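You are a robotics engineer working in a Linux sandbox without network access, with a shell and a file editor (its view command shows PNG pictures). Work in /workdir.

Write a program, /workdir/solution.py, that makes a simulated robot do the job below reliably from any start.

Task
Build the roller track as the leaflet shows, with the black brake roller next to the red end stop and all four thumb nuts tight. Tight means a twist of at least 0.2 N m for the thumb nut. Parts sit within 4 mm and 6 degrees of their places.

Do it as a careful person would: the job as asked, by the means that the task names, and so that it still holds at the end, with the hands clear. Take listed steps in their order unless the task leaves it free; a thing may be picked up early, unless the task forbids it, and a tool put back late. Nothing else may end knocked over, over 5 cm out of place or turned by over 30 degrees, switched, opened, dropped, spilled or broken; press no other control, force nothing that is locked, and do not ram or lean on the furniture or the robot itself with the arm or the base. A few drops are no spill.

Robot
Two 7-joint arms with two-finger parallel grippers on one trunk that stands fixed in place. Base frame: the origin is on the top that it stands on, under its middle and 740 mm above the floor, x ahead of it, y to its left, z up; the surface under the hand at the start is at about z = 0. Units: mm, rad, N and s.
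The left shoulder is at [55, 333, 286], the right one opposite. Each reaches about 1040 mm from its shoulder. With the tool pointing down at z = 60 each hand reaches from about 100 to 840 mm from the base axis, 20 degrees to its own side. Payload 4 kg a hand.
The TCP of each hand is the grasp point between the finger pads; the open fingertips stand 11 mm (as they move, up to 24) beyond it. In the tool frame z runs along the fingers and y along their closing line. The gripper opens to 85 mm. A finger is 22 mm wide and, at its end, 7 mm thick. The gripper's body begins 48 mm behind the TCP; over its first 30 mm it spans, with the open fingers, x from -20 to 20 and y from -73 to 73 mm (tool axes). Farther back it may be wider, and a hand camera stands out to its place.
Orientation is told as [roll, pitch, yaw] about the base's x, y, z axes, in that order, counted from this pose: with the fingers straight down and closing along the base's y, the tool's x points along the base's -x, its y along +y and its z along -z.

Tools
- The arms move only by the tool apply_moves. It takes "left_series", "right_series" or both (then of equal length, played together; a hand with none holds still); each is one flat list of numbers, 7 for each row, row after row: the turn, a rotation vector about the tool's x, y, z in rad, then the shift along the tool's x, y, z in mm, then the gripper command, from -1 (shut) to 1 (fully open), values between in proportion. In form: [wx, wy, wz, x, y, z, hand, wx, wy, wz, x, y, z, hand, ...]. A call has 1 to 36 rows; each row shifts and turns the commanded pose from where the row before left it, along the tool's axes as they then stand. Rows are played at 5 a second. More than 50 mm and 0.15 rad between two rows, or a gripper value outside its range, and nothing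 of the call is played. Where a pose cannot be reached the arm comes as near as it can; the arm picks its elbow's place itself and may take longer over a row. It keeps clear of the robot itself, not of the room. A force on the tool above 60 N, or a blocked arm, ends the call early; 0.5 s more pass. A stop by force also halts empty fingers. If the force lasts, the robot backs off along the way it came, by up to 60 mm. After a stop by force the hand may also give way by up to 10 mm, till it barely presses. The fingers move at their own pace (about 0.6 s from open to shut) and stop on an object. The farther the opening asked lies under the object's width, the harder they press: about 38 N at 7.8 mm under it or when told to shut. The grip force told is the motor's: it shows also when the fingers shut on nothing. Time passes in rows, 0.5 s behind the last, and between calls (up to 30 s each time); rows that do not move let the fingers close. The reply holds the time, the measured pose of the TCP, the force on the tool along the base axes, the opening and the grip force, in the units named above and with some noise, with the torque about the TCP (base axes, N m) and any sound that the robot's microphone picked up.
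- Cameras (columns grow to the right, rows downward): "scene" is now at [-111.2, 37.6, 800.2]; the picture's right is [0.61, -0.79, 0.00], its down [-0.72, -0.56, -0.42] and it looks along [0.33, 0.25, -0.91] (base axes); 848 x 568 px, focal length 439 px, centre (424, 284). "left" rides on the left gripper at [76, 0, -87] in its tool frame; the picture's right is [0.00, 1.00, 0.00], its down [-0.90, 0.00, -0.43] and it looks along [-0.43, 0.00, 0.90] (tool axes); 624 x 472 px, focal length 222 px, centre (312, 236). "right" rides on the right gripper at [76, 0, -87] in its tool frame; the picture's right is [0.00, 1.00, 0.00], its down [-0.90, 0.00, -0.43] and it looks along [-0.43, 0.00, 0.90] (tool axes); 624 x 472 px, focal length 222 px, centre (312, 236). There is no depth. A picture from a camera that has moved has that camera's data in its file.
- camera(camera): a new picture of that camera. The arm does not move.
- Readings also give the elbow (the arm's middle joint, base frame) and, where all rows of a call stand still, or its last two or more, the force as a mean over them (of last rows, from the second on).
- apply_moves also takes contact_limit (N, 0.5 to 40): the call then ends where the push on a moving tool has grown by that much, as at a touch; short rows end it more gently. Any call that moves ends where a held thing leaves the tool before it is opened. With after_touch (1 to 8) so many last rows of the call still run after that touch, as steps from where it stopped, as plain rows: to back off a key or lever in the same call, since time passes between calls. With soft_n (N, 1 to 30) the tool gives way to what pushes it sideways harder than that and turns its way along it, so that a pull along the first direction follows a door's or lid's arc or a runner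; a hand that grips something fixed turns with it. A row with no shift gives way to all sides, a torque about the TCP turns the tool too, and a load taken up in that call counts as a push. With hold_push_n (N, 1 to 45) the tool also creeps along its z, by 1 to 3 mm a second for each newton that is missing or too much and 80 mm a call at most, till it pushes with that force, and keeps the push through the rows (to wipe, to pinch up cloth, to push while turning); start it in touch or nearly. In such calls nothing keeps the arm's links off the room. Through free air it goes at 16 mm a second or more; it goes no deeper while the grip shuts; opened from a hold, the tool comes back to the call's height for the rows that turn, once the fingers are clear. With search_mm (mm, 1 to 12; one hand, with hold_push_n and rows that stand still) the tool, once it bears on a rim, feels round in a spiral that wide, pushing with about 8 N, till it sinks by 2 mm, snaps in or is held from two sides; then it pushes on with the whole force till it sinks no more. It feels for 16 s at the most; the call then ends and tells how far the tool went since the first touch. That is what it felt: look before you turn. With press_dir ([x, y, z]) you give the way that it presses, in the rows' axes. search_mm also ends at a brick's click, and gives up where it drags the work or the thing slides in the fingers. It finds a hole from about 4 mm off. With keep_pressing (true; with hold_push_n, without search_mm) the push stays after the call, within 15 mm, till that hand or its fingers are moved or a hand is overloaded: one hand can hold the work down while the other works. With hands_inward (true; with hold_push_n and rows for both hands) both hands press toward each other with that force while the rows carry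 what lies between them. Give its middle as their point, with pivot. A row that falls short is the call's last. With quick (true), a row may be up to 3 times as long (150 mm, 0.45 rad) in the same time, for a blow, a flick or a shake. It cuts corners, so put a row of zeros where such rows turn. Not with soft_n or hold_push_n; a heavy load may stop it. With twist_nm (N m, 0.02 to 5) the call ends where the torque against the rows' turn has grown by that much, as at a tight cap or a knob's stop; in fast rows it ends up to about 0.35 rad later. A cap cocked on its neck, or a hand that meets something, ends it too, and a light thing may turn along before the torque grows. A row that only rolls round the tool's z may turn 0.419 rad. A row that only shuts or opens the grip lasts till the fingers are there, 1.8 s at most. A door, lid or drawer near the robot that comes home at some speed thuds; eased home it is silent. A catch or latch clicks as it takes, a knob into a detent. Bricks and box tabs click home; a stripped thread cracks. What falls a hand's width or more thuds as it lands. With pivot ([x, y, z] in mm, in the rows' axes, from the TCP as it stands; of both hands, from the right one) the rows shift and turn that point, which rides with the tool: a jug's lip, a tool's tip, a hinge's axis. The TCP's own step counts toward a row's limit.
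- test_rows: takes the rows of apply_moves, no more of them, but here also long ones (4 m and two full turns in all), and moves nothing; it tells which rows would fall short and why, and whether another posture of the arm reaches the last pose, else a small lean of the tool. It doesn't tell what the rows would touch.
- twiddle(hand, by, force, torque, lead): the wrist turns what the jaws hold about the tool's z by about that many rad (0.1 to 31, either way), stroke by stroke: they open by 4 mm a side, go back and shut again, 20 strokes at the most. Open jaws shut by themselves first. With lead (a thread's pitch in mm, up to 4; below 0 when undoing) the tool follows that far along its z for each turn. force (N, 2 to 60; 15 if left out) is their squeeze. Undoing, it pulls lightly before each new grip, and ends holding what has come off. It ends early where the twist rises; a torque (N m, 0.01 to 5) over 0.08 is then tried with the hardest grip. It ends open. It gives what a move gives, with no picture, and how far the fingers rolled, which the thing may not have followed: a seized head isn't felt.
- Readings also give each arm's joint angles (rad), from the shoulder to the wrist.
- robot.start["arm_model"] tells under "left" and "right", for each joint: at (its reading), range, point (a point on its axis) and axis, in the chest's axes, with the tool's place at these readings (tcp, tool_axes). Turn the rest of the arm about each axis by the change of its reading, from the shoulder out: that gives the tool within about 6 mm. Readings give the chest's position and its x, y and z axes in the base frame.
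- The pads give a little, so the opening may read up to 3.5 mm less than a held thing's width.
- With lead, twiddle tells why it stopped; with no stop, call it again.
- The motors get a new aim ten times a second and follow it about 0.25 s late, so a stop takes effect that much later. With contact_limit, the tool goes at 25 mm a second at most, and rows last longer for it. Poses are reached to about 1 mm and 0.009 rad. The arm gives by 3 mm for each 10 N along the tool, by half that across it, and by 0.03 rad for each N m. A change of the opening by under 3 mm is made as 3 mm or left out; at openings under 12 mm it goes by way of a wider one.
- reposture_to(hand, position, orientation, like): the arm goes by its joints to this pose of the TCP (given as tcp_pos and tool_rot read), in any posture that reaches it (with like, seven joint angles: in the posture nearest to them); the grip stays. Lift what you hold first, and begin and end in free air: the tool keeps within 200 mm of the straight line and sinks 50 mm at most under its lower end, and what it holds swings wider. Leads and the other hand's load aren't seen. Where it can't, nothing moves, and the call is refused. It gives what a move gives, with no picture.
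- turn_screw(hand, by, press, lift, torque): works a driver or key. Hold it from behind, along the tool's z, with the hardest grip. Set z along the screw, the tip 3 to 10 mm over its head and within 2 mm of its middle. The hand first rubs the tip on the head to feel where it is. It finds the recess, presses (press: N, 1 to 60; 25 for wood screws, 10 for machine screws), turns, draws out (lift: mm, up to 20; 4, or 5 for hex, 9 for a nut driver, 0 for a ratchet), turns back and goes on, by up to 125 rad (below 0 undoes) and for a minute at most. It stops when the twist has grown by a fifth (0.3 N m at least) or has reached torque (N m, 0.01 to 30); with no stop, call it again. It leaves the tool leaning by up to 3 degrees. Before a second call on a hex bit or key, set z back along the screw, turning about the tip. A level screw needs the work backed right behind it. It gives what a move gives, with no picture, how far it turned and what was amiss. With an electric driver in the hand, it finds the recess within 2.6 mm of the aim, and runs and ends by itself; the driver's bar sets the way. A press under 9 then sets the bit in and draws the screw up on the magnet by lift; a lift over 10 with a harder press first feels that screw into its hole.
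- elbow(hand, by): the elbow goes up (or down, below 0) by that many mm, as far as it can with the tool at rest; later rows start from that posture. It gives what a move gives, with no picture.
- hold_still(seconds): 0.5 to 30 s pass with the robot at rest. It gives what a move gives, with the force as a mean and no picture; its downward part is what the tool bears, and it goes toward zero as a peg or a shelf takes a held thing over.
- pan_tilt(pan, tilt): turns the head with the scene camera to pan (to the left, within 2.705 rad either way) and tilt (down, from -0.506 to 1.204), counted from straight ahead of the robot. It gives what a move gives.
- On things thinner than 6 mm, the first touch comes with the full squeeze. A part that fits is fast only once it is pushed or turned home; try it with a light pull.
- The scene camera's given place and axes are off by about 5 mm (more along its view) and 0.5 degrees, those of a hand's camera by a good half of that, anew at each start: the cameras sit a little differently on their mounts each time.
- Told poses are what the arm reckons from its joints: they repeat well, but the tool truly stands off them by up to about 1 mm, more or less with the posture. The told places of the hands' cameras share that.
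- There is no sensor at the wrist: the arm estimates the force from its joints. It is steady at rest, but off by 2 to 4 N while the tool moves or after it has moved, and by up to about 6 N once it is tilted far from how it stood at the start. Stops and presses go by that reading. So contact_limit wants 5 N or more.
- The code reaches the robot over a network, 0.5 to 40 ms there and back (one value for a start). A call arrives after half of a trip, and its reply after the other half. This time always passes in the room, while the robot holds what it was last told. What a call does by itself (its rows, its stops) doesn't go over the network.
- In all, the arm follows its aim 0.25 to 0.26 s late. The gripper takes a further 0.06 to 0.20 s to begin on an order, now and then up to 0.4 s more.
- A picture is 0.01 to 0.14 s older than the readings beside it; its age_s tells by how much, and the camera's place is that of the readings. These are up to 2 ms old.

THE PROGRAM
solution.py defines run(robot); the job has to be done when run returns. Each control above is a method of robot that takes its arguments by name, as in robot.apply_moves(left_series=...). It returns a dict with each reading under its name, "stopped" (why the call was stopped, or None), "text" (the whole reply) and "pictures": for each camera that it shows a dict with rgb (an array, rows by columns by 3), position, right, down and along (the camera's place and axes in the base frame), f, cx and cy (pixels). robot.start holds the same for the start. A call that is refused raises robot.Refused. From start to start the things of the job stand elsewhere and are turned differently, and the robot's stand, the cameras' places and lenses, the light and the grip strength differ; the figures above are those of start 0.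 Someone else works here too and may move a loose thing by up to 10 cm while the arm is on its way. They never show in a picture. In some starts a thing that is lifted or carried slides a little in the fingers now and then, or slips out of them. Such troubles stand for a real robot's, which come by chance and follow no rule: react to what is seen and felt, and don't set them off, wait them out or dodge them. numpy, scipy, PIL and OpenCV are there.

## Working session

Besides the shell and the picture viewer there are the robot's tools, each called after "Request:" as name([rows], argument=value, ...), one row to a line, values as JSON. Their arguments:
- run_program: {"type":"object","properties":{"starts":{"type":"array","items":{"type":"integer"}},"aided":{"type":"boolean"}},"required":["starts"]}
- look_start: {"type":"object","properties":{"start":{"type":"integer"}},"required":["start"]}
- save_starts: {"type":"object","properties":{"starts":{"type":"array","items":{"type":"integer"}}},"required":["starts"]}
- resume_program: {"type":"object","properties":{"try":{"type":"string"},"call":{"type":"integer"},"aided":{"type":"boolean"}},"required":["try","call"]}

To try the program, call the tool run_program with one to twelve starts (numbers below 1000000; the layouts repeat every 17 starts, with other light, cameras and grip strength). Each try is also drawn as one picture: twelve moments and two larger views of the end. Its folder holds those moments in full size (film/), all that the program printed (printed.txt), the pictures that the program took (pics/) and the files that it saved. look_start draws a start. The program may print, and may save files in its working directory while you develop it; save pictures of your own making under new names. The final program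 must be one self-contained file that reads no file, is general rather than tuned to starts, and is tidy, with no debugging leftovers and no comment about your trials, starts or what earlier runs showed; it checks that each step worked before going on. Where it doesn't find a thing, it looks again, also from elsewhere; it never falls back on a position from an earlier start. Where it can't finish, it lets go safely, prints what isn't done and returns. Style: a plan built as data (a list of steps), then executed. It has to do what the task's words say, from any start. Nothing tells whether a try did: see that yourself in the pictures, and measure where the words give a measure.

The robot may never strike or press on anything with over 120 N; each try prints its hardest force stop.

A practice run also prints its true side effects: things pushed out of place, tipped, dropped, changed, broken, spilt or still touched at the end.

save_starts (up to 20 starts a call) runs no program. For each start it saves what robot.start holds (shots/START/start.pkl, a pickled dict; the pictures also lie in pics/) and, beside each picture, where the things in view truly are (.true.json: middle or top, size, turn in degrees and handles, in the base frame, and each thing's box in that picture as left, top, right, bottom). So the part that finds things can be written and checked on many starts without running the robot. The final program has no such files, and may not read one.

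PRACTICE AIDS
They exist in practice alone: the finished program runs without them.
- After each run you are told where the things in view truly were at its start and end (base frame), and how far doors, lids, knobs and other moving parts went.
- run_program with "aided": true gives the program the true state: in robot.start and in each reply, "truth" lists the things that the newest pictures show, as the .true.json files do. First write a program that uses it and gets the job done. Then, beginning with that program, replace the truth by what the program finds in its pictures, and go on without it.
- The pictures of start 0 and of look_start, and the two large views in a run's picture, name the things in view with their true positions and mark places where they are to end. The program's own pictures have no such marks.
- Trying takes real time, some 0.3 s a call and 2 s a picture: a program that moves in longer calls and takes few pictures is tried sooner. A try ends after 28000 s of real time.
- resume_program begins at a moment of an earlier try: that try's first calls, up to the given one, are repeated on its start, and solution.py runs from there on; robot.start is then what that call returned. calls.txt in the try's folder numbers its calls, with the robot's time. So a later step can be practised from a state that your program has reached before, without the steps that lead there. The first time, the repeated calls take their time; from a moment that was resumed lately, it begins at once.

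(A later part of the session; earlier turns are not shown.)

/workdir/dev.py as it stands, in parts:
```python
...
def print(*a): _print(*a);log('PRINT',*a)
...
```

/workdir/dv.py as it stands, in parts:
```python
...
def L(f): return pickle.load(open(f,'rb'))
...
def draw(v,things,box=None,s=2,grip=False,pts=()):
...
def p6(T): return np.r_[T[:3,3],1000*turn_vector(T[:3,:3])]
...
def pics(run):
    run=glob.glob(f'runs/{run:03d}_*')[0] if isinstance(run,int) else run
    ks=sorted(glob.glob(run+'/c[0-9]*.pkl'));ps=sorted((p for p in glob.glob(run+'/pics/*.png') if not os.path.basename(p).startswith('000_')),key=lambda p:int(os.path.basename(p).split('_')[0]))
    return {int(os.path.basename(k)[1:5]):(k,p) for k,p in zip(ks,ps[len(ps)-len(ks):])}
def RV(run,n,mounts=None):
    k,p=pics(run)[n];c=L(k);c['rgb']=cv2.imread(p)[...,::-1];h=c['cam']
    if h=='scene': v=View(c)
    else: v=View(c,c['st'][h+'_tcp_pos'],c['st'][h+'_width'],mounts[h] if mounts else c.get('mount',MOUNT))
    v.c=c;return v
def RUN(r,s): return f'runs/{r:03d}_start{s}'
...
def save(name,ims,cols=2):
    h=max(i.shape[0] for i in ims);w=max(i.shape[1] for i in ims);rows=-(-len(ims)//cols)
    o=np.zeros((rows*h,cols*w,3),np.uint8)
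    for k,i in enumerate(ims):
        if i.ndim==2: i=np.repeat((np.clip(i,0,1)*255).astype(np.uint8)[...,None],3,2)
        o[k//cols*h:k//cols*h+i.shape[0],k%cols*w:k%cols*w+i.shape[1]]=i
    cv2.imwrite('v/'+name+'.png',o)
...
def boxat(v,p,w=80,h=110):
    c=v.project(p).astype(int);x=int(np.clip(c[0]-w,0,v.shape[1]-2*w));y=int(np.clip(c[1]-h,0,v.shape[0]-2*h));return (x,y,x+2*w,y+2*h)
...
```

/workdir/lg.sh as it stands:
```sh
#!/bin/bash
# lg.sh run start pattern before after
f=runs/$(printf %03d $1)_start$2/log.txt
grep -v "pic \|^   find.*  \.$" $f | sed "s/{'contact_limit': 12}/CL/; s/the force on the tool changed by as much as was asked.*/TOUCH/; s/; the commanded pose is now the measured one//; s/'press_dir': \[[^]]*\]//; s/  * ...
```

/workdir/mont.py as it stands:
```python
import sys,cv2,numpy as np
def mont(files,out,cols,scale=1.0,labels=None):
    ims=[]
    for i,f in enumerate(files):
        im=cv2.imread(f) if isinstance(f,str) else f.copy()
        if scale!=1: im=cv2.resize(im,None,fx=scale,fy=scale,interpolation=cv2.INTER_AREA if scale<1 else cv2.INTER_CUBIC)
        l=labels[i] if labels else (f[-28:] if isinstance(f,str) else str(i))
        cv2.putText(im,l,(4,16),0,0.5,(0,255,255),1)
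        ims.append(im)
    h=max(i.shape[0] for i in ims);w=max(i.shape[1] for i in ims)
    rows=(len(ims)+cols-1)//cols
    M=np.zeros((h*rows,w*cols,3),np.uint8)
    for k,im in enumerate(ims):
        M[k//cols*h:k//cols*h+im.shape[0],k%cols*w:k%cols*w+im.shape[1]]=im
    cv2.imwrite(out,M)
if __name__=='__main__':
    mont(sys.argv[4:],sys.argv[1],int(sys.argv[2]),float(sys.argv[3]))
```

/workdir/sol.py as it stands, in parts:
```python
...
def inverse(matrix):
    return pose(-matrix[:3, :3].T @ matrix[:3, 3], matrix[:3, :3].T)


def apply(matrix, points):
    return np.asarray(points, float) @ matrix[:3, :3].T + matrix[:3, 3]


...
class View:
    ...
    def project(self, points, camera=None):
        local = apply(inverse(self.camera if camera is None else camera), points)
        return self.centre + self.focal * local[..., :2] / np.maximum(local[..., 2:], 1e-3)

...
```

```bash
cd /workdir && W=200 ./lg.sh 41 45 "== 16" 0 90 | head -120; python3 - <<'E'
from dv import *
run=RUN(41,45)
P=pics(run)
F=L(run+'/s03.pkl')['frame'];print(p6(F))
for n in P:
    if n<262 or n>560: continue
    c=L(P[n][0])
    for x in c['truth'] or []:
        if x['name']=='thumb nut' and abs(x['centre'][0]-348)<12 and abs(x['centre'][1]+95)<12 and x['centre'][2]<30: print(n,c['cam'],x,apply(inverse(F),x['centre']))
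E
```

```text
== 16 fit thumb nut 4 call 433 t=699.0 cpu=17
 [435 l 31 t=706.1] [ 305.1 -239.6 215.1] w 85.2 0.0 F [-1.2 -1.1 1.3] Tz -0.02 q [ 1.3 0.7 0.5 -1.8] 
 [437 l 19 t=710.8] [374.8 450.8 217.5] w 85.2 0.0 F [-0.8 -2.6 0.5] Tz 0.06 q [ 0.5 0.3 1.1 -1.1] 
 [439 l 31 t=717.8] [304.8 70.6 216.4] w 85.2 0.0 F [ 0.1 0.5 -1. ] Tz -0.05 q [0.8 0.2 0. 1.4] 
 [441 l 9 t=720.3] [ 110. -150.6 215.6] w 85.2 0.1 F [ 0.5 -1.3 0.3] Tz 0.09 q [ 1.3 0.4 -0.1 0.6] 
 [443 l 22 t=725.5] [251.2 375.8 216.7] w 85.2 0.1 F [ 2.9 -1.3 0.7] Tz -0.07 q [ 0.4 0.1 0.9 -0.1] 
 [445 l 13 t=728.8] [182.8 6.1 215.6] w 85.2 0.1 F [1.3 0.3 0.5] Tz 0.03 q [ 1.3 0.3 0.4 -0.8] 
 [447 l 15 t=732.6] [ 434.6 -239.7 216.6] w 85.2 0.0 F [-1.3 -1.3 0.7] Tz 0.09 q [1. 0.8 0.1 0.6] 
 [449 l 27 t=738.9] [416.1 481.2 218.1] w 85.2 0.2 F [ 0.2 -1.8 1.5] Tz 0.09 q [ 0. 0.5 1. -0.6] 
 [451 l 8 t=741.3] [292.3 691.7 333.8] w 85.2 0.1 F [ 0.8 -1.1 -0.2] Tz -0.21 q [-0.3 0.4 1.1 -0.1] 
 [452 r 14 t=744.6] [ 291.2 -610.2 216.3] w 85.2 0.0 F [-3. -1.9 0.6] Tz -0.38 q [-0.4 0.6 1. 0.1] 
 [454 r 5 t=746.5] [ 291.3 -691. 332. ] w 85.2 0.2 F [-0.1 -4. 0.6] Tz 0.0 q [-0.3 0.4 1.1 -0.1] 
 [455 l 4 t=747.8] [295.3 681.4 218.1] w 85.2 0.0 F [ 0.2 -0.7 0.8] Tz -0.11 q [-0.3 0.5 1. -0. ] 
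 [457 l 35 t=755.6] [430.1 54.7 217.2] w 85.2 0.1 F [-0.6 -0.7 0.7] Tz -0.17 q [ 0.8 0.3 -0. 1.9] 
PRINT fit thumb nut 4: no thumb nut found within reach
 [459 l 1 t=756.5] [429.8 54.8 217.3] w 85.2 0.1 F [-0.5 -0.6 0.7] Tz -0.18 q [ 0.8 0.3 -0. 1.9] 
 [460 l 2 t=757.4] [429. 55. 252.] w 85.2 0.0 F [ 0.8 -2.7 0.9] Tz -0.15 q [ 0.8 0.3 -0.1 1.9] 
 [463 l 32 t=764.6] [ 305.1 -239.7 216.7] w 85.2 0.1 F [ 0.9 -1.2 1. ] Tz -0.03 q [ 1.4 0.7 0.6 -1.8] 
 [465 l 19 t=769.1] [374.8 450.3 216.7] w 85.2 0.0 F [-0.8 -2.4 0.8] Tz 0.05 q [ 0.6 0.3 1.2 -1. ] 
 [467 l 31 t=776.1] [305.5 70.5 216.6] w 85.2 0.0 F [ 0.2 -0.8 0.3] Tz -0.11 q [0.9 0.2 0.1 1.4] 
 [469 l 9 t=778.6] [ 110.3 -150.7 215.5] w 85.2 0.1 F [-0.5 -0.6 0.1] Tz 0.0 q [1.4 0.4 0. 0.7] 
 [471 l 22 t=783.8] [251.4 376.2 216.1] w 85.2 0.1 F [ 0.2 -1.2 1.6] Tz -0.08 q [ 0.4 0.2 1. -0.1] 
 [473 l 13 t=787.1] [182.9 6.1 216.2] w 85.2 0.0 F [ 0.4 -1.2 0.5] Tz -0.16 q [ 1.3 0.3 0.5 -0.8] 
 find thumb nut 0.49 FALLEN90 [ 205. -408.5 13.3 176.2 0. ] err [ -32. -326.5 -42.7] .
 choose none
 [475 l 15 t=791.6] [ 434.9 -240.3 217.1] w 85.2 0.0 F [ 1.5 -0.3 1.2] Tz -0.01 q [1. 0.8 0.1 0.6] 
 [477 l 27 t=798.1] [415.9 481.1 218. ] w 85.2 0.1 F [ 0.6 -1.6 2. ] Tz 0.06 q [ 0. 0.5 1. -0.6] 
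 [479 l 8 t=800.6] [293.4 691.6 332.6] w 85.2 0.0 F [-0.2 -2.3 -0.4] Tz -0.13 q [-0.3 0.4 1.1 -0.1] 
 [480 r 5 t=802.1] [ 291.3 -610.4 216.7] w 85.2 0.1 F [-1.5 -1.8 2.2] Tz -0.1 q [-0.4 0.6 1. 0.1] 
 [482 r 5 t=803.9] [ 290.6 -691.3 331.9] w 85.2 0.0 F [-1. -2. -0.3] Tz -0.04 q [-0.3 0.4 1.1 -0.1] 
 [483 l 4 t=805.2] [295.2 681.3 217.6] w 85.2 0.1 F [-0.6 -1.4 0.2] Tz 0.02 q [-0.3 0.5 1.1 0. ] 
 [485 l 35 t=813.0] [430.4 55. 218. ] w 85.2 0.1 F [-1.3 -2.5 -0.2] Tz 0.14 q [0.8 0.3 0. 1.9] 
PRINT fit thumb nut 4: no thumb nut found within reach
 [487 l 1 t=813.8] [430.1 55.1 217.7] w 85.2 0.0 F [-1.3 -2.4 -0.2] Tz 0.13 q [0.9 0.3 0. 1.9] 
 [488 l 2 t=814.7] [429.7 54.8 252.5] w 85.2 0.0 F [ 0.9 -3.3 -1.5] Tz 0.09 q [0.8 0.3 0. 1.9] 
 find thumb nut 0.49 FALLEN90 [ 205. -408.5 13.3 176.2 0. ] err [ -32. -326.5 -42.7] .
 choose none
 [491 l 32 t=822.9] [ 305.7 -240.1 217.1] w 85.2 0.1 F [ 0.3 -0.3 1.7] Tz -0.01 q [ 1.4 0.7 0.6 -1.8] 
 [493 l 19 t=827.4] [375.8 450. 216.6] w 85.2 0.0 F [ 0.3 -1.8 0.1] Tz -0.09 q [ 0.6 0.3 1.2 -1. ] 
 [495 l 31 t=834.4] [305.4 70.2 217.2] w 85.2 0.1 F [1. 0.9 0.1] Tz -0.09 q [0.9 0.2 0.1 1.4] 
 [497 l 9 t=836.9] [ 110.7 -151.6 216.1] w 85.2 0.0 F [1.3 0. 1.4] Tz -0.04 q [1.4 0.4 0. 0.6] 
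 [499 l 22 t=842.0] [251.6 375.4 216.4] w 85.2 0.0 F [ 1.1 -0.6 0. ] Tz 0.07 q [ 0.5 0.2 1. -0.1] 
 [501 l 13 t=845.3] [183.2 5.6 216.6] w 85.2 0.1 F [0.9 0.3 0. ] Tz -0.02 q [ 1.3 0.3 0.5 -0.8] 
 [503 l 15 t=849.1] [ 435.8 -240.1 218.6] w 85.2 0.0 F [ 0. -0.5 -0.4] Tz -0.03 q [1. 0.8 0.1 0.6] 
 [505 l 27 t=856.2] [416.3 480. 217.4] w 85.2 0.2 F [ 0.7 -1.6 0.3] Tz 0.07 q [ 0.1 0.5 1.1 -0.6] 
 [507 l 8 t=858.5] [293.4 690.8 331.6] w 85.2 0.1 F [ 0.6 -2.4 -1. ] Tz -0.18 q [-0.3 0.4 1.1 -0. ] 
 [508 r 5 t=860.0] [ 291.5 -609.7 216.5] w 85.2 0.0 F [-1.6 -3.1 1.4] Tz -0.25 q [-0.4 0.6 1. 0.1] 
 [510 r 5 t=861.8] [ 291.5 -691. 332.2] w 85.2 0.1 F [-0.2 -2.7 0.2] Tz 0.08 q [-0.3 0.4 1.1 -0.1] 
 [511 l 4 t=863.8] [295.3 681.8 216.9] w 85.2 0.1 F [ 0.3 -1.7 0.2] Tz -0.11 q [-0.3 0.5 1.1 0. ] 
 [513 l 35 t=871.5] [430.1 54.1 218.8] w 85.2 0.2 F [ 0.8 -1. -0.6] Tz 0.01 q [0.8 0.3 0. 1.9] 
PRINT fit thumb nut 4: no thumb nut found within reach
 [515 l 1 t=872.4] [429.9 54.3 219.1] w 85.2 0.1 F [ 0.9 -1. -0.5] Tz 0.01 q [0.8 0.3 0. 1.9] 
 [516 l 2 t=873.3] [430.3 54.5 253.2] w 85.2 0.0 F [-0.8 -1.5 -0.5] Tz -0.09 q [ 0.8 0.3 -0. 1.9] 
 [519 l 32 t=880.7] [ 306. -239.9 218.9] w 85.2 0.1 F [-0.4 -0.1 0.5] Tz 0.18 q [ 1.4 0.7 0.7 -1.8] 
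 [521 l 19 t=885.2] [375.8 450.4 216.8] w 85.2 0.0 F [-0.7 -2. -0.6] Tz -0.04 q [ 0.6 0.3 1.2 -1. ] 
 [523 l 31 t=892.2] [306.2 70.1 217.4] w 85.2 0.0 F [ 1.1 -0.9 -0.1] Tz -0.08 q [0.9 0.2 0.1 1.4] 
 [525 l 9 t=894.7] [ 111.3 -151.6 217.2] w 85.2 0.0 F [ 0. -1.2 1.1] Tz 0.09 q [1.4 0.4 0. 0.7] 
 [527 l 22 t=899.9] [252.4 375.7 216.4] w 85.2 0.1 F [ 1.4 -1.6 0.8] Tz -0.03 q [ 0.5 0.2 1. -0.1] 
 [529 l 13 t=903.1] [184. 5.8 217. ] w 85.2 0.0 F [-0.3 0.2 1. ] Tz -0.02 q [ 1.3 0.3 0.5 -0.8] 
 [531 l 15 t=907.1] [ 435.6 -240.7 219.5] w 85.2 0.1 F [-0.2 -1.2 -0.3] Tz 0.05 q [1. 0.8 0.2 0.6] 
 [533 l 27 t=913.6] [416.8 480.9 217.3] w 85.2 0.0 F [ 0.2 -0.3 1.2] Tz 0.07 q [ 0.1 0.5 1.1 -0.6] 
 [535 l 8 t=916.1] [293.6 691. 330.8] w 85.2 0.1 F [-0.4 -2.8 -0.1] Tz -0.09 q [-0.3 0.4 1.1 -0. ] 
 [536 r 5 t=917.6] [ 291.5 -610. 215.9] w 85.2 0.1 F [-1.1 -2.5 1.2] Tz -0.06 q [-0.4 0.6 1. 0.1] 
 [538 r 5 t=919.5] [ 290.6 -691.1 332.1] w 85.2 0.0 F [-0.6 -1.6 -1. ] Tz 0.13 q [-0.2 0.4 1.2 -0.1] 
 [539 l 4 t=920.8] [295.5 681.5 216. ] w 85.2 0.2 F [ 1.1 -1.9 -0.3] Tz -0.11 q [-0.3 0.5 1.1 0. ] 
 [541 l 35 t=928.6] [430.6 54.2 219.2] w 85.2 0.1 F [-1.7 -0.8 0.4] Tz 0.02 q [0.9 0.3 0. 1.9] 
PRINT fit thumb nut 4: no thumb nut found within reach
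 [543 l 1 t=929.5] [430.6 54.3 219.2] w 85.2 0.1 F [-1.6 -0.8 0.3] Tz 0.02 q [0.9 0.3 0. 1.9] 
 [544 l 2 t=930.5] [430.4 54.6 254. ] w 85.2 0.0 F [-0.6 -1.6 0.1] Tz -0.14 q [0.8 0.3 0. 2. ] 
 [547 l 32 t=938.0] [ 306.3 -240.1 219.8] w 85.2 0.1 F [-0.3 -0.3 0.5] Tz 0.12 q [ 1.4 0.7 0.7 -1.8] 
 [549 l 19 t=942.5] [376.6 449.8 216.6] w 85.2 0.0 F [-1.4 -2.8 0.8] Tz -0.09 q [ 0.6 0.3 1.2 -1. ] 
 [551 l 31 t=949.6] [306.1 70. 218.2] w 85.2 0.0 F [ 1.5 -1.5 0.5] Tz -0.11 q [0.9 0.2 0.1 1.4] 
 [553 l 9 t=952.1] [ 110.9 -151.6 218.1] w 85.2 0.1 F [-0.1 -0.6 0.1] Tz 0.07 q [1.4 0.4 0. 0.7] 
 [555 l 22 t=957.3] [252.2 375.3 216.6] w 85.2 0.0 F [ 0.8 -3.2 0.9] Tz -0.09 q [ 0.5 0.2 1. -0.1] 
 [557 l 13 t=960.6] [183.9 5.4 218.1] w 85.2 0.1 F [ 0.3 -1.3 0. ] Tz -0.14 q [ 1.4 0.3 0.6 -0.8] 
 [559 l 15 t=964.3] [ 436.3 -240.7 221. ] w 85.2 0.0 F [ 0.6 -1.2 0.9] Tz 0.03 q [1. 0.8 0.1 0.6] 
 [561 l 27 t=970.8] [417.1 480.6 217.1] w 85.2 0.2 F [-0.7 -2.6 0.7] Tz 0.16 q [ 0.1 0.5 1.1 -0.6] 
 [563 l 8 t=973.3] [293.9 691.9 330.2] w 85.2 0.0 F [-0.2 -2.6 -0.4] Tz -0.13 q [-0.3 0.4 1.1 -0. ] 
 [564 r 5 t=974.8] [ 291.2 -610.2 216. ] w 85.2 0.0 F [-2.3 -0.9 2.4] Tz -0.15 q [-0.4 0.6 1. 0.1] 
 [566 r 5 t=976.7] [ 291.2 -691.1 332.3] w 85.2 0.1 F [ 0.6 -2.3 -0.3] Tz -0.02 q [-0.2 0.4 1.1 -0.1] 
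 [567 l 4 t=978.0] [296.3 680.9 214.9] w 85.2 0.3 F [-0.5 -2.3 1.3] Tz 0.02 q [-0.3 0.5 1. 0. ] 
 [569 l 35 t=985.7] [431.1 54.1 219.3] w 85.2 0.0 F [ 0.1 -2.1 1.1] Tz -0.08 q [0.8 0.3 0. 1.9] 
PRINT fit thumb nut 4: no thumb nut found within reach
 [571 l 1 t=986.6] [431. 54. 219.2] w 85.2 0.1 F [ 0.3 -1.9 1.5] Tz -0.1 q [0.8 0.3 0. 1.9] 
 [572 l 2 t=987.5] [430.3 54.6 254.1] w 85.2 0.0 F [-1.5 -1.8 -0.4] Tz -0.1 q [0.9 0.3 0. 2. ] 
 [575 l 32 t=994.9] [ 306.5 -240.3 220.9] w 85.2 0.0 F [-0.4 -0.8 1. ] Tz -0.03 q [ 1.4 0.7 0.6 -1.8] 
 [577 l 19 t=999.4] [376.8 449.6 216. ] w 85.2 0.0 F [ 0.8 -1.8 1.3] Tz -0.1 q [ 0.6 0.3 1.2 -1. ] 
 [579 l 31 t=1006.4] [306.8 69.4 218.5] w 85.2 0.0 F [-0.3 -0.5 1.9] Tz -0.02 q [0.9 0.2 0.1 1.4] 
 [581 l 9 t=1008.9] [ 112. -152.4 218.8] w 85.2 0.0 F [ 0.4 -0.3 1.1] Tz 0.03 q [1.4 0.4 0. 0.7] 
 [583 l 22 t=1014.0] [252.8 374.4 216.3] w 85.2 0.0 F [ 0.1 -1.5 0.9] Tz 0.08 q [ 0.5 0.2 1. -0.1] 
 [585 l 13 t=1017.2] [184.6 5.1 218.2] w 85.2 0.0 F [ 0.8 -0.6 0.6] Tz 0.01 q [ 1.3 0.3 0.5 -0.8] 
[  305.22    70.91    -0.04    -0.      -0.   -1571.98]
263 left {'name': 'thumb nut', 'centre': [348.0, -95.0, 16.0], 'size': [27.0, 27.0, 16.0], 'yaw': 105.0, 'tilt': 180, 'foot_top_z': [8.0, 24.0]} [165.86  42.98  16.04]
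266 left {'name': 'thumb nut', 'centre': [348.0, -95.0, 16.0], 'size': [27.0, 27.0, 16.0], 'yaw': 105.0, 'tilt': 180, 'foot_top_z': [8.0, 24.0]} [165.86  42.98  16.04]
268 left {'name': 'thumb nut', 'centre': [348.0, -95.0, 16.0], 'size': [27.0, 27.0, 16.0], 'yaw': 105.0, 'tilt': 180, 'foot_top_z': [8.0, 24.0]} [165.86  42.98  16.04]
274 left {'name': 'thumb nut', 'centre': [348.0, -95.0, 16.0], 'size': [27.0, 27.0, 16.0], 'yaw': 105.0, 'tilt': 180, 'foot_top_z': [8.0, 24.0]} [165.86  42.98  16.04]
276 left {'name': 'thumb nut', 'centre': [348.0, -95.0, 16.0], 'size': [27.0, 27.0, 16.0], 'yaw': 105.0, 'tilt': 180, 'foot_top_z': [8.0, 24.0]} [165.86  42.98  16.04]
283 left {'name': 'thumb nut', 'centre': [348.0, -95.0, 16.0], 'size': [27.0, 27.0, 16.0], 'yaw': 105.0, 'tilt': 180, 'foot_top_z': [8.0, 24.0]} [165.86  42.98  16.04]
285 left {'name': 'thumb nut', 'centre': [348.0, -95.0, 16.0], 'size': [27.0, 27.0, 16.0], 'yaw': 105.0, 'tilt': 180, 'foot_top_z': [8.0, 24.0]} [165.86  42.98  16.04]
333 left {'name': 'thumb nut', 'centre': [348.0, -95.0, 16.0], 'size': [27.0, 27.0, 16.0], 'yaw': 105.0, 'tilt': 180, 'foot_top_z': [8.0, 24.0]} [165.86  42.98  16.04]
336 left {'name': 'thumb nut', 'centre': [348.0, -95.0, 16.0], 'size': [27.0, 27.0, 16.0], 'yaw': 105.0, 'tilt': 180, 'foot_top_z': [8.0, 24.0]} [165.86  42.98  16.04]
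338 left {'name': 'thumb nut', 'centre': [348.0, -95.0, 16.0], 'size': [27.0, 27.0, 16.0], 'yaw': 105.0, 'tilt': 180, 'foot_top_z': [8.0, 24.0]} [165.86  42.98  16.04]
345 left {'name': 'thumb nut', 'centre': [348.0, -95.0, 16.0], 'size': [27.0, 27.0, 16.0], 'yaw': 105.0, 'tilt': 180, 'foot_top_z': [8.0, 24.0]} [165.86  42.98  16.04]
347 left {'name': 'thumb nut', 'centre': [348.0, -95.0, 16.0], 'size': [27.0, 27.0, 16.0], 'yaw': 105.0, 'tilt': 180, 'foot_top_z': [8.0, 24.0]} [165.86  42.98  16.04]
353 left {'name': 'thumb nut', 'centre': [348.0, -95.0, 16.0], 'size': [27.0, 27.0, 16.0], 'yaw': 105.0, 'tilt': 180, 'foot_top_z': [8.0, 24.0]} [165.86  42.98  16.04]
355 left {'name': 'thumb nut', 'centre': [348.0, -95.0, 16.0], 'size': [27.0, 27.0, 16.0], 'yaw': 105.0, 'tilt': 180, 'foot_top_z': [8.0, 24.0]} [165.86  42.98  16.04]
433 left {'name': 'thumb nut', 'centre': [348.0, -95.0, 16.0], 'size': [27.0, 27.0, 16.0], 'yaw': 105.0, 'tilt': 180, 'foot_top_z': [8.0, 24.0]} [165.86  42.98  16.04]
440 left {'name': 'thumb nut', 'centre': [348.0, -95.0, 16.0], 'size': [27.0, 27.0, 16.0], 'yaw': 105.0, 'tilt': 180, 'foot_top_z': [8.0, 24.0]} [165.86  42.98  16.04]
442 left {'name': 'thumb nut', 'centre': [348.0, -95.0, 16.0], 'size': [27.0, 27.0, 16.0], 'yaw': 105.0, 'tilt': 180, 'foot_top_z': [8.0, 24.0]} [165.86  42.98  16.04]
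448 left {'name': 'thumb nut', 'centre': [348.0, -95.0, 16.0], 'size': [27.0, 27.0, 16.0], 'yaw': 105.0, 'tilt': 180, 'foot_top_z': [8.0, 24.0]} [165.86  42.98  16.04]
453 right {'name': 'thumb nut', 'centre': [348.0, -95.0, 16.0], 'size': [27.0, 27.0, 16.0], 'yaw': 105.0, 'tilt': 180, 'foot_top_z': [8.0, 24.0]} [165.86  42.98  16.04]
456 left {'name': 'thumb nut', 'centre': [348.0, -95.0, 16.0], 'size': [27.0, 27.0, 16.0], 'yaw': 105.0, 'tilt': 180, 'foot_top_z': [8.0, 24.0]} [165.86  42.98  16.04]
458 left {'name': 'thumb nut', 'centre': [348.0, -95.0, 16.0], 'size': [27.0, 27.0, 16.0], 'yaw': 105.0, 'tilt': 180, 'foot_top_z': [8.0, 24.0]} [165.86  42.98  16.04]
461 left {'name': 'thumb nut', 'centre': [348.0, -95.0, 16.0], 'size': [27.0, 27.0, 16.0], 'yaw': 105.0, 'tilt': 180, 'foot_top_z': [8.0, 24.0]} [165.86  42.98  16.04]
462 scene {'name': 'thumb nut', 'centre': [348.0, -95.0, 16.0], 'size': [27.0, 27.0, 16.0], 'yaw': 105.0, 'tilt': 180, 'foot_top_z': [8.0, 24.0]} [165.86  42.98  16.04]
464 left {'name': 'thumb nut', 'centre': [348.0, -95.0, 16.0], 'size': [27.0, 27.0, 16.0], 'yaw': 105.0, 'tilt': 180, 'foot_top_z': [8.0, 24.0]} [165.86  42.98  16.04]
466 left {'name': 'thumb nut', 'centre': [348.0, -95.0, 16.0], 'size': [27.0, 27.0, 16.0], 'yaw': 105.0, 'tilt': 180, 'foot_top_z': [8.0, 24.0]} [165.86  42.98  16.04]
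468 left {'name': 'thumb nut', 'centre': [348.0, -95.0, 16.0], 'size': [27.0, 27.0, 16.0], 'yaw': 105.0, 'tilt': 180, 'foot_top_z': [8.0, 24.0]} [165.86  42.98  16.04]
470 left {'name': 'thumb nut', 'centre': [348.0, -95.0, 16.0], 'size': [27.0, 27.0, 16.0], 'yaw': 105.0, 'tilt': 180, 'foot_top_z': [8.0, 24.0]} [165.86  42.98  16.04]
472 left {'name': 'thumb nut', 'centre': [348.0, -95.0, 16.0], 'size': [27.0, 27.0, 16.0], 'yaw': 105.0, 'tilt': 180, 'foot_top_z': [8.0, 24.0]} [165.86  42.98  16.04]
474 left {'name': 'thumb nut', 'centre': [348.0, -95.0, 16.0], 'size': [27.0, 27.0, 16.0], 'yaw': 105.0, 'tilt': 180, 'foot_top_z': [8.0, 24.0]} [165.86  42.98  16.04]
476 left {'name': 'thumb nut', 'centre': [348.0, -95.0, 16.0], 'size': [27.0, 27.0, 16.0], 'yaw': 105.0, 'tilt': 180, 'foot_top_z': [8.0, 24.0]} [165.86  42.98  16.04]
478 left {'name': 'thumb nut', 'centre': [348.0, -95.0, 16.0], 'size': [27.0, 27.0, 16.0], 'yaw': 105.0, 'tilt': 180, 'foot_top_z': [8.0, 24.0]} [165.86  42.98  16.04]
481 right {'name': 'thumb nut', 'centre': [348.0, -95.0, 16.0], 'size': [27.0, 27.0, 16.0], 'yaw': 105.0, 'tilt': 180, 'foot_top_z': [8.0, 24.0]} [165.86  42.98  16.04]
484 left {'name': 'thumb nut', 'centre': [348.0, -95.0, 16.0], 'size': [27.0, 27.0, 16.0], 'yaw': 105.0, 'tilt': 180, 'foot_top_z': [8.0, 24.0]} [165.86  42.98  16.04]
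486 left {'name': 'thumb nut', 'centre': [348.0, -95.0, 16.0], 'size': [27.0, 27.0, 16.0], 'yaw': 105.0, 'tilt': 180, 'foot_top_z': [8.0, 24.0]} [165.86  42.98  16.04]
489 left {'name': 'thumb nut', 'centre': [348.0, -95.0, 16.0], 'size': [27.0, 27.0, 16.0], 'yaw': 105.0, 'tilt': 180, 'foot_top_z': [8.0, 24.0]} [165.86  42.98  16.04]
490 scene {'name': 'thumb nut', 'centre': [348.0, -95.0, 16.0], 'size': [27.0, 27.0, 16.0], 'yaw': 105.0, 'tilt': 180, 'foot_top_z': [8.0, 24.0]} [165.86  42.98  16.04]
492 left {'name': 'thumb nut', 'centre': [348.0, -95.0, 16.0], 'size': [27.0, 27.0, 16.0], 'yaw': 105.0, 'tilt': 180, 'foot_top_z': [8.0, 24.0]} [165.86  42.98  16.04]
494 left {'name': 'thumb nut', 'centre': [348.0, -95.0, 16.0], 'size': [27.0, 27.0, 16.0], 'yaw': 105.0, 'tilt': 180, 'foot_top_z': [8.0, 24.0]} [165.86  42.98  16.04]
496 left {'name': 'thumb nut', 'centre': [348.0, -95.0, 16.0], 'size': [27.0, 27.0, 16.0], 'yaw': 105.0, 'tilt': 180, 'foot_top_z': [8.0, 24.0]} [165.86  42.98  16.04]
498 left {'name': 'thumb nut', 'centre': [348.0, -95.0, 16.0], 'size': [27.0, 27.0, 16.0], 'yaw': 105.0, 'tilt': 180, 'foot_top_z': [8.0, 24.0]} [165.86  42.98  16.04]
500 left {'name': 'thumb nut', 'centre': [348.0, -95.0, 16.0], 'size': [27.0, 27.0, 16.0], 'yaw': 105.0, 'tilt': 180, 'foot_top_z': [8.0, 24.0]} [165.86  42.98  16.04]
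502 left {'name': 'thumb nut', 'centre': [348.0, -95.0, 16.0], 'size': [27.0, 27.0, 16.0], 'yaw': 105.0, 'tilt': 180, 'foot_top_z': [8.0, 24.0]} [165.86  42.98  16.04]
504 left {'name': 'thumb nut', 'centre': [348.0, -95.0, 16.0], 'size': [27.0, 27.0, 16.0], 'yaw': 105.0, 'tilt': 180, 'foot_top_z': [8.0, 24.0]} [165.86  42.98  16.04]
506 left {'name': 'thumb nut', 'centre': [348.0, -95.0, 16.0], 'size': [27.0, 27.0, 16.0], 'yaw': 105.0, 'tilt': 180, 'foot_top_z': [8.0, 24.0]} [165.86  42.98  16.04]
509 right {'name': 'thumb nut', 'centre': [348.0, -95.0, 16.0], 'size': [27.0, 27.0, 16.0], 'yaw': 105.0, 'tilt': 180, 'foot_top_z': [8.0, 24.0]} [165.86  42.98  16.04]
512 left {'name': 'thumb nut', 'centre': [348.0, -95.0, 16.0], 'size': [27.0, 27.0, 16.0], 'yaw': 105.0, 'tilt': 180, 'foot_top_z': [8.0, 24.0]} [165.86  42.98  16.04]
514 left {'name': 'thumb nut', 'centre': [348.0, -95.0, 16.0], 'size': [27.0, 27.0, 16.0], 'yaw': 105.0, 'tilt': 180, 'foot_top_z': [8.0, 24.0]} [165.86  42.98  16.04]
517 left {'name': 'thumb nut', 'centre': [348.0, -95.0, 16.0], 'size': [27.0, 27.0, 16.0], 'yaw': 105.0, 'tilt': 180, 'foot_top_z': [8.0, 24.0]} [165.86  42.98  16.04]
518 scene {'name': 'thumb nut', 'centre': [348.0, -95.0, 16.0], 'size': [27.0, 27.0, 16.0], 'yaw': 105.0, 'tilt': 180, 'foot_top_z': [8.0, 24.0]} [165.86  42.98  16.04]
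520 left {'name': 'thumb nut', 'centre': [348.0, -95.0, 16.0], 'size': [27.0, 27.0, 16.0], 'yaw': 105.0, 'tilt': 180, 'foot_top_z': [8.0, 24.0]} [165.86  42.98  16.04]
522 left {'name': 'thumb nut', 'centre': [348.0, -95.0, 16.0], 'size': [27.0, 27.0, 16.0], 'yaw': 105.0, 'tilt': 180, 'foot_top_z': [8.0, 24.0]} [165.86  42.98  16.04]
524 left {'name': 'thumb nut', 'centre': [348.0, -95.0, 16.0], 'size': [27.0, 27.0, 16.0], 'yaw': 105.0, 'tilt': 180, 'foot_top_z': [8.0, 24.0]} [165.86  42.98  16.04]
526 left {'name': 'thumb nut', 'centre': [348.0, -95.0, 16.0], 'size': [27.0, 27.0, 16.0], 'yaw': 105.0, 'tilt': 180, 'foot_top_z': [8.0, 24.0]} [165.86  42.98  16.04]
528 left {'name': 'thumb nut', 'centre': [348.0, -95.0, 16.0], 'size': [27.0, 27.0, 16.0], 'yaw': 105.0, 'tilt': 180, 'foot_top_z': [8.0, 24.0]} [165.86  42.98  16.04]
530 left {'name': 'thumb nut', 'centre': [348.0, -95.0, 16.0], 'size': [27.0, 27.0, 16.0], 'yaw': 105.0, 'tilt': 180, 'foot_top_z': [8.0, 24.0]} [165.86  42.98  16.04]
532 left {'name': 'thumb nut', 'centre': [348.0, -95.0, 16.0], 'size': [27.0, 27.0, 16.0], 'yaw': 105.0, 'tilt': 180, 'foot_top_z': [8.0, 24.0]} [165.86  42.98  16.04]
534 left {'name': 'thumb nut', 'centre': [348.0, -95.0, 16.0], 'size': [27.0, 27.0, 16.0], 'yaw': 105.0, 'tilt': 180, 'foot_top_z': [8.0, 24.0]} [165.86  42.98  16.04]
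537 right {'name': 'thumb nut', 'centre': [348.0, -95.0, 16.0], 'size': [27.0, 27.0, 16.0], 'yaw': 105.0, 'tilt': 180, 'foot_top_z': [8.0, 24.0]} [165.86  42.98  16.04]
540 left {'name': 'thumb nut', 'centre': [348.0, -95.0, 16.0], 'size': [27.0, 27.0, 16.0], 'yaw': 105.0, 'tilt': 180, 'foot_top_z': [8.0, 24.0]} [165.86  42.98  16.04]
542 left {'name': 'thumb nut', 'centre': [348.0, -95.0, 16.0], 'size': [27.0, 27.0, 16.0], 'yaw': 105.0, 'tilt': 180, 'foot_top_z': [8.0, 24.0]} [165.86  42.98  16.04]
545 left {'name': 'thumb nut', 'centre': [348.0, -95.0, 16.0], 'size': [27.0, 27.0, 16.0], 'yaw': 105.0, 'tilt': 180, 'foot_top_z': [8.0, 24.0]} [165.86  42.98  16.04]
546 scene {'name': 'thumb nut', 'centre': [348.0, -95.0, 16.0], 'size': [27.0, 27.0, 16.0], 'yaw': 105.0, 'tilt': 180, 'foot_top_z': [8.0, 24.0]} [165.86  42.98  16.04]
548 left {'name': 'thumb nut', 'centre': [348.0, -95.0, 16.0], 'size': [27.0, 27.0, 16.0], 'yaw': 105.0, 'tilt': 180, 'foot_top_z': [8.0, 24.0]} [165.86  42.98  16.04]
550 left {'name': 'thumb nut', 'centre': [348.0, -95.0, 16.0], 'size': [27.0, 27.0, 16.0], 'yaw': 105.0, 'tilt': 180, 'foot_top_z': [8.0, 24.0]} [165.86  42.98  16.04]
552 left {'name': 'thumb nut', 'centre': [348.0, -95.0, 16.0], 'size': [27.0, 27.0, 16.0], 'yaw': 105.0, 'tilt': 180, 'foot_top_z': [8.0, 24.0]} [165.86  42.98  16.04]
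554 left {'name': 'thumb nut', 'centre': [348.0, -95.0, 16.0], 'size': [27.0, 27.0, 16.0], 'yaw': 105.0, 'tilt': 180, 'foot_top_z': [8.0, 24.0]} [165.86  42.98  16.04]
556 left {'name': 'thumb nut', 'centre': [348.0, -95.0, 16.0], 'size': [27.0, 27.0, 16.0], 'yaw': 105.0, 'tilt': 180, 'foot_top_z': [8.0, 24.0]} [165.86  42.98  16.04]
558 left {'name': 'thumb nut', 'centre': [348.0, -95.0, 16.0], 'size': [27.0, 27.0, 16.0], 'yaw': 105.0, 'tilt': 180, 'foot_top_z': [8.0, 24.0]} [165.86  42.98  16.04]
560 left {'name': 'thumb nut', 'centre': [348.0, -95.0, 16.0], 'size': [27.0, 27.0, 16.0], 'yaw': 105.0, 'tilt': 180, 'foot_top_z': [8.0, 24.0]} [165.86  42.98  16.04]
```

```bash
cd /workdir && python3 - <<'E'
from dv import *
run=RUN(41,45)
ims=[]
p=np.array([348,-95,16.])
for n in (263,333,433,440,448,458):
    v=RV(run,n);print(n,v.camera[:3,3],v.project(p))
    ims.append(draw(v,[],boxat(v,p,70,60),4))
save('a',ims,3)
E
```

```text
263 [444.55  -1.51 224.53] [401.08 188.29]
333 [408.51 154.56 201.56] [ 758.05 -436.13]
433 [ 164.19 -106.36  202.49] [267.67 306.83]
440 [258.66   8.89 306.6 ] [190.5   99.81]
448 [ 439.98 -290.8   323.52] [356.91 328.75]
458 [327.93  38.4  275.22] [142.78   4.53]
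```

View /workdir/v/a.png

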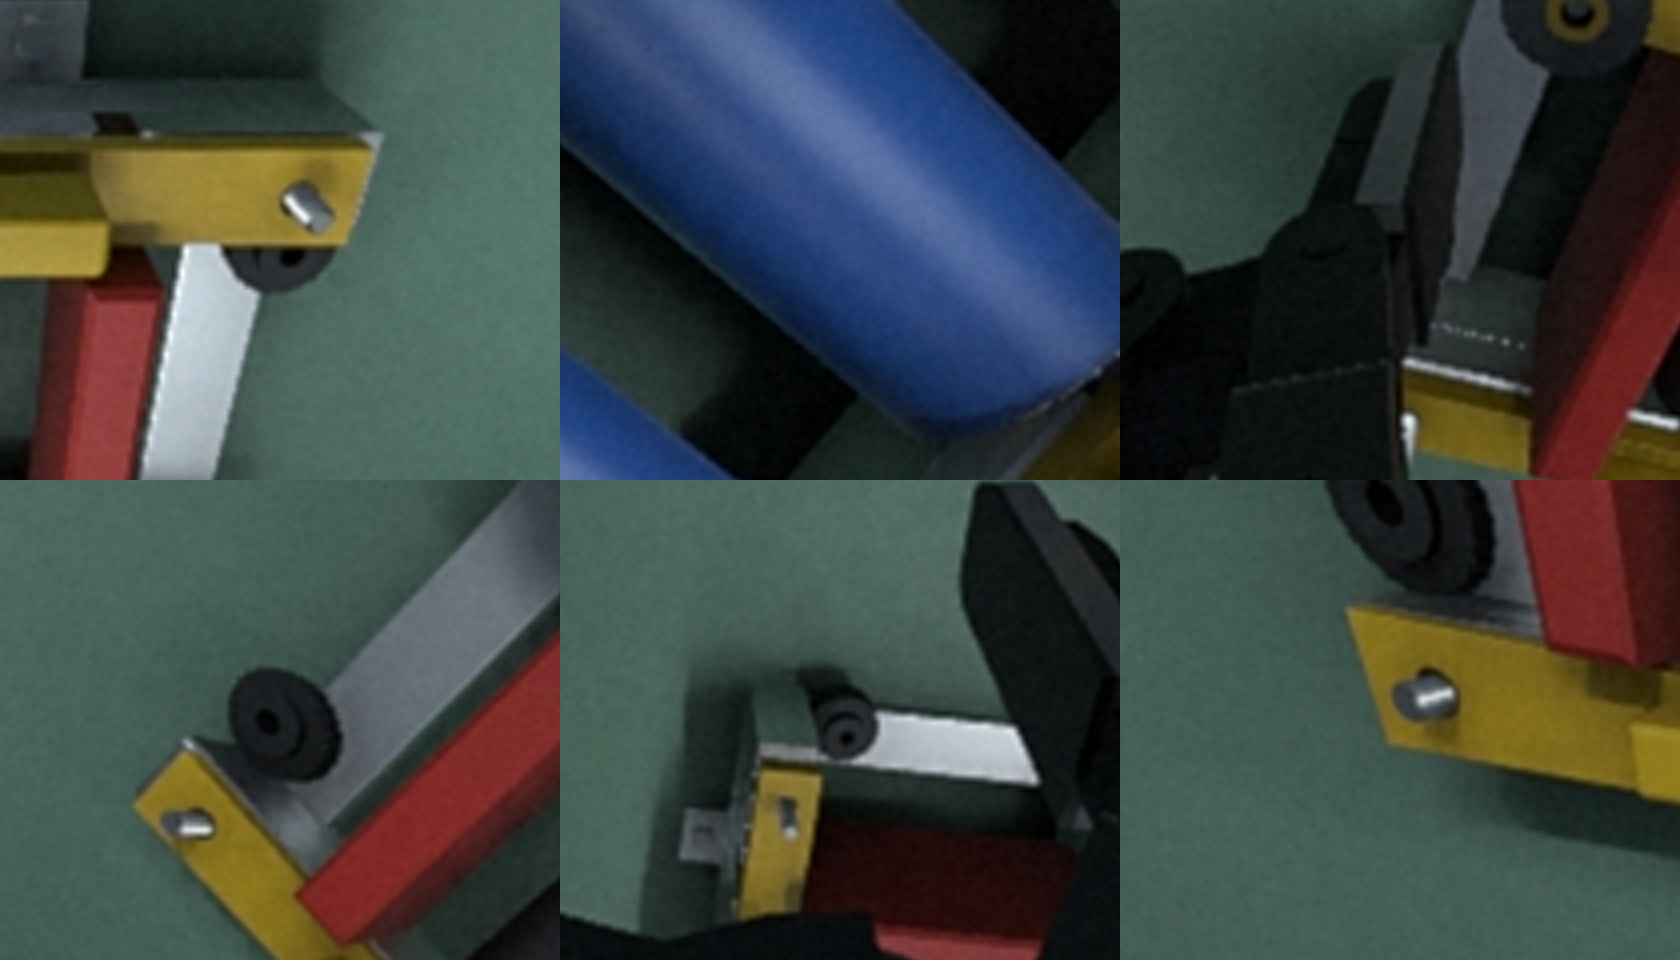

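```bash
cd /workdir && ls runs | awk -F_ '{print $1}' | sort | uniq -c | tr '\n' ' '; echo; grep -H -B0 "left the tool" runs/0[2-4]*/log.txt | grep -v PRINT | sed 's/; the commanded.*//; s/runs\///; s/\/log.txt: */ /; s/F \[.*\] *stopped/stopped/; s/  */ /g' | cut -c1-170; grep -H "left the tool" runs/0[1-4]*/printed.txt | sed 's/: stopped.*//' | awk -F: '{print $2}' | sed 's/ [0-9]$//' | sort | uniq -c
```

```text
      1 002       1 003       1 004       1 005       1 006       1 007       1 008       1 009       1 010       2 011       3 012      12 013       1 014      10 015       1 016       1 017       1 018       1 019       1 020       1 021       1 022       1 023       1 024       1 025       1 026       1 027       1 028      10 029       1 030       1 031       8 032       1 033       1 034       8 035       1 036       8 037       8 041 
029_start48 [163 apply r 16 t=204.6] [ 387.4 -360.8 118.4] w 0.0 22.2 stopped in row 4 (right hand): the held thing left the tool
--
037_start49 [324 apply r 11 t=533.6] [ 376.9 -313.7 113.9] w 0.0 18.0 stopped in row 10 (right hand): the held thing left the tool
--
037_start53 [317 apply l 15 t=574.0] [182.6 -72.8 111.6] w 0.0 26.9 stopped in row 8 (left hand): the held thing left the tool
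--
041_start38 [175 apply l 23 t=226.6] [401.4 296.3 110.9] w 0.0 30.8 stopped in row 13 (left hand): the held thing left the tool
--
041_start45 [245 apply l 22 t=377.3] [ 83.7 -198.2 112.2] w 0.0 18.9 stopped in row 6 (left hand): the held thing left the tool
--
041_start45 [260 apply l 21 t=391.1] [351.5 -2.7 115.7] w 0.0 19.7 stopped in row 13 (left hand): the held thing left the tool
      2 fit guide rail
      4 fit the end stop
      8 fit thumb nut
      8 tighten thumb nut
```

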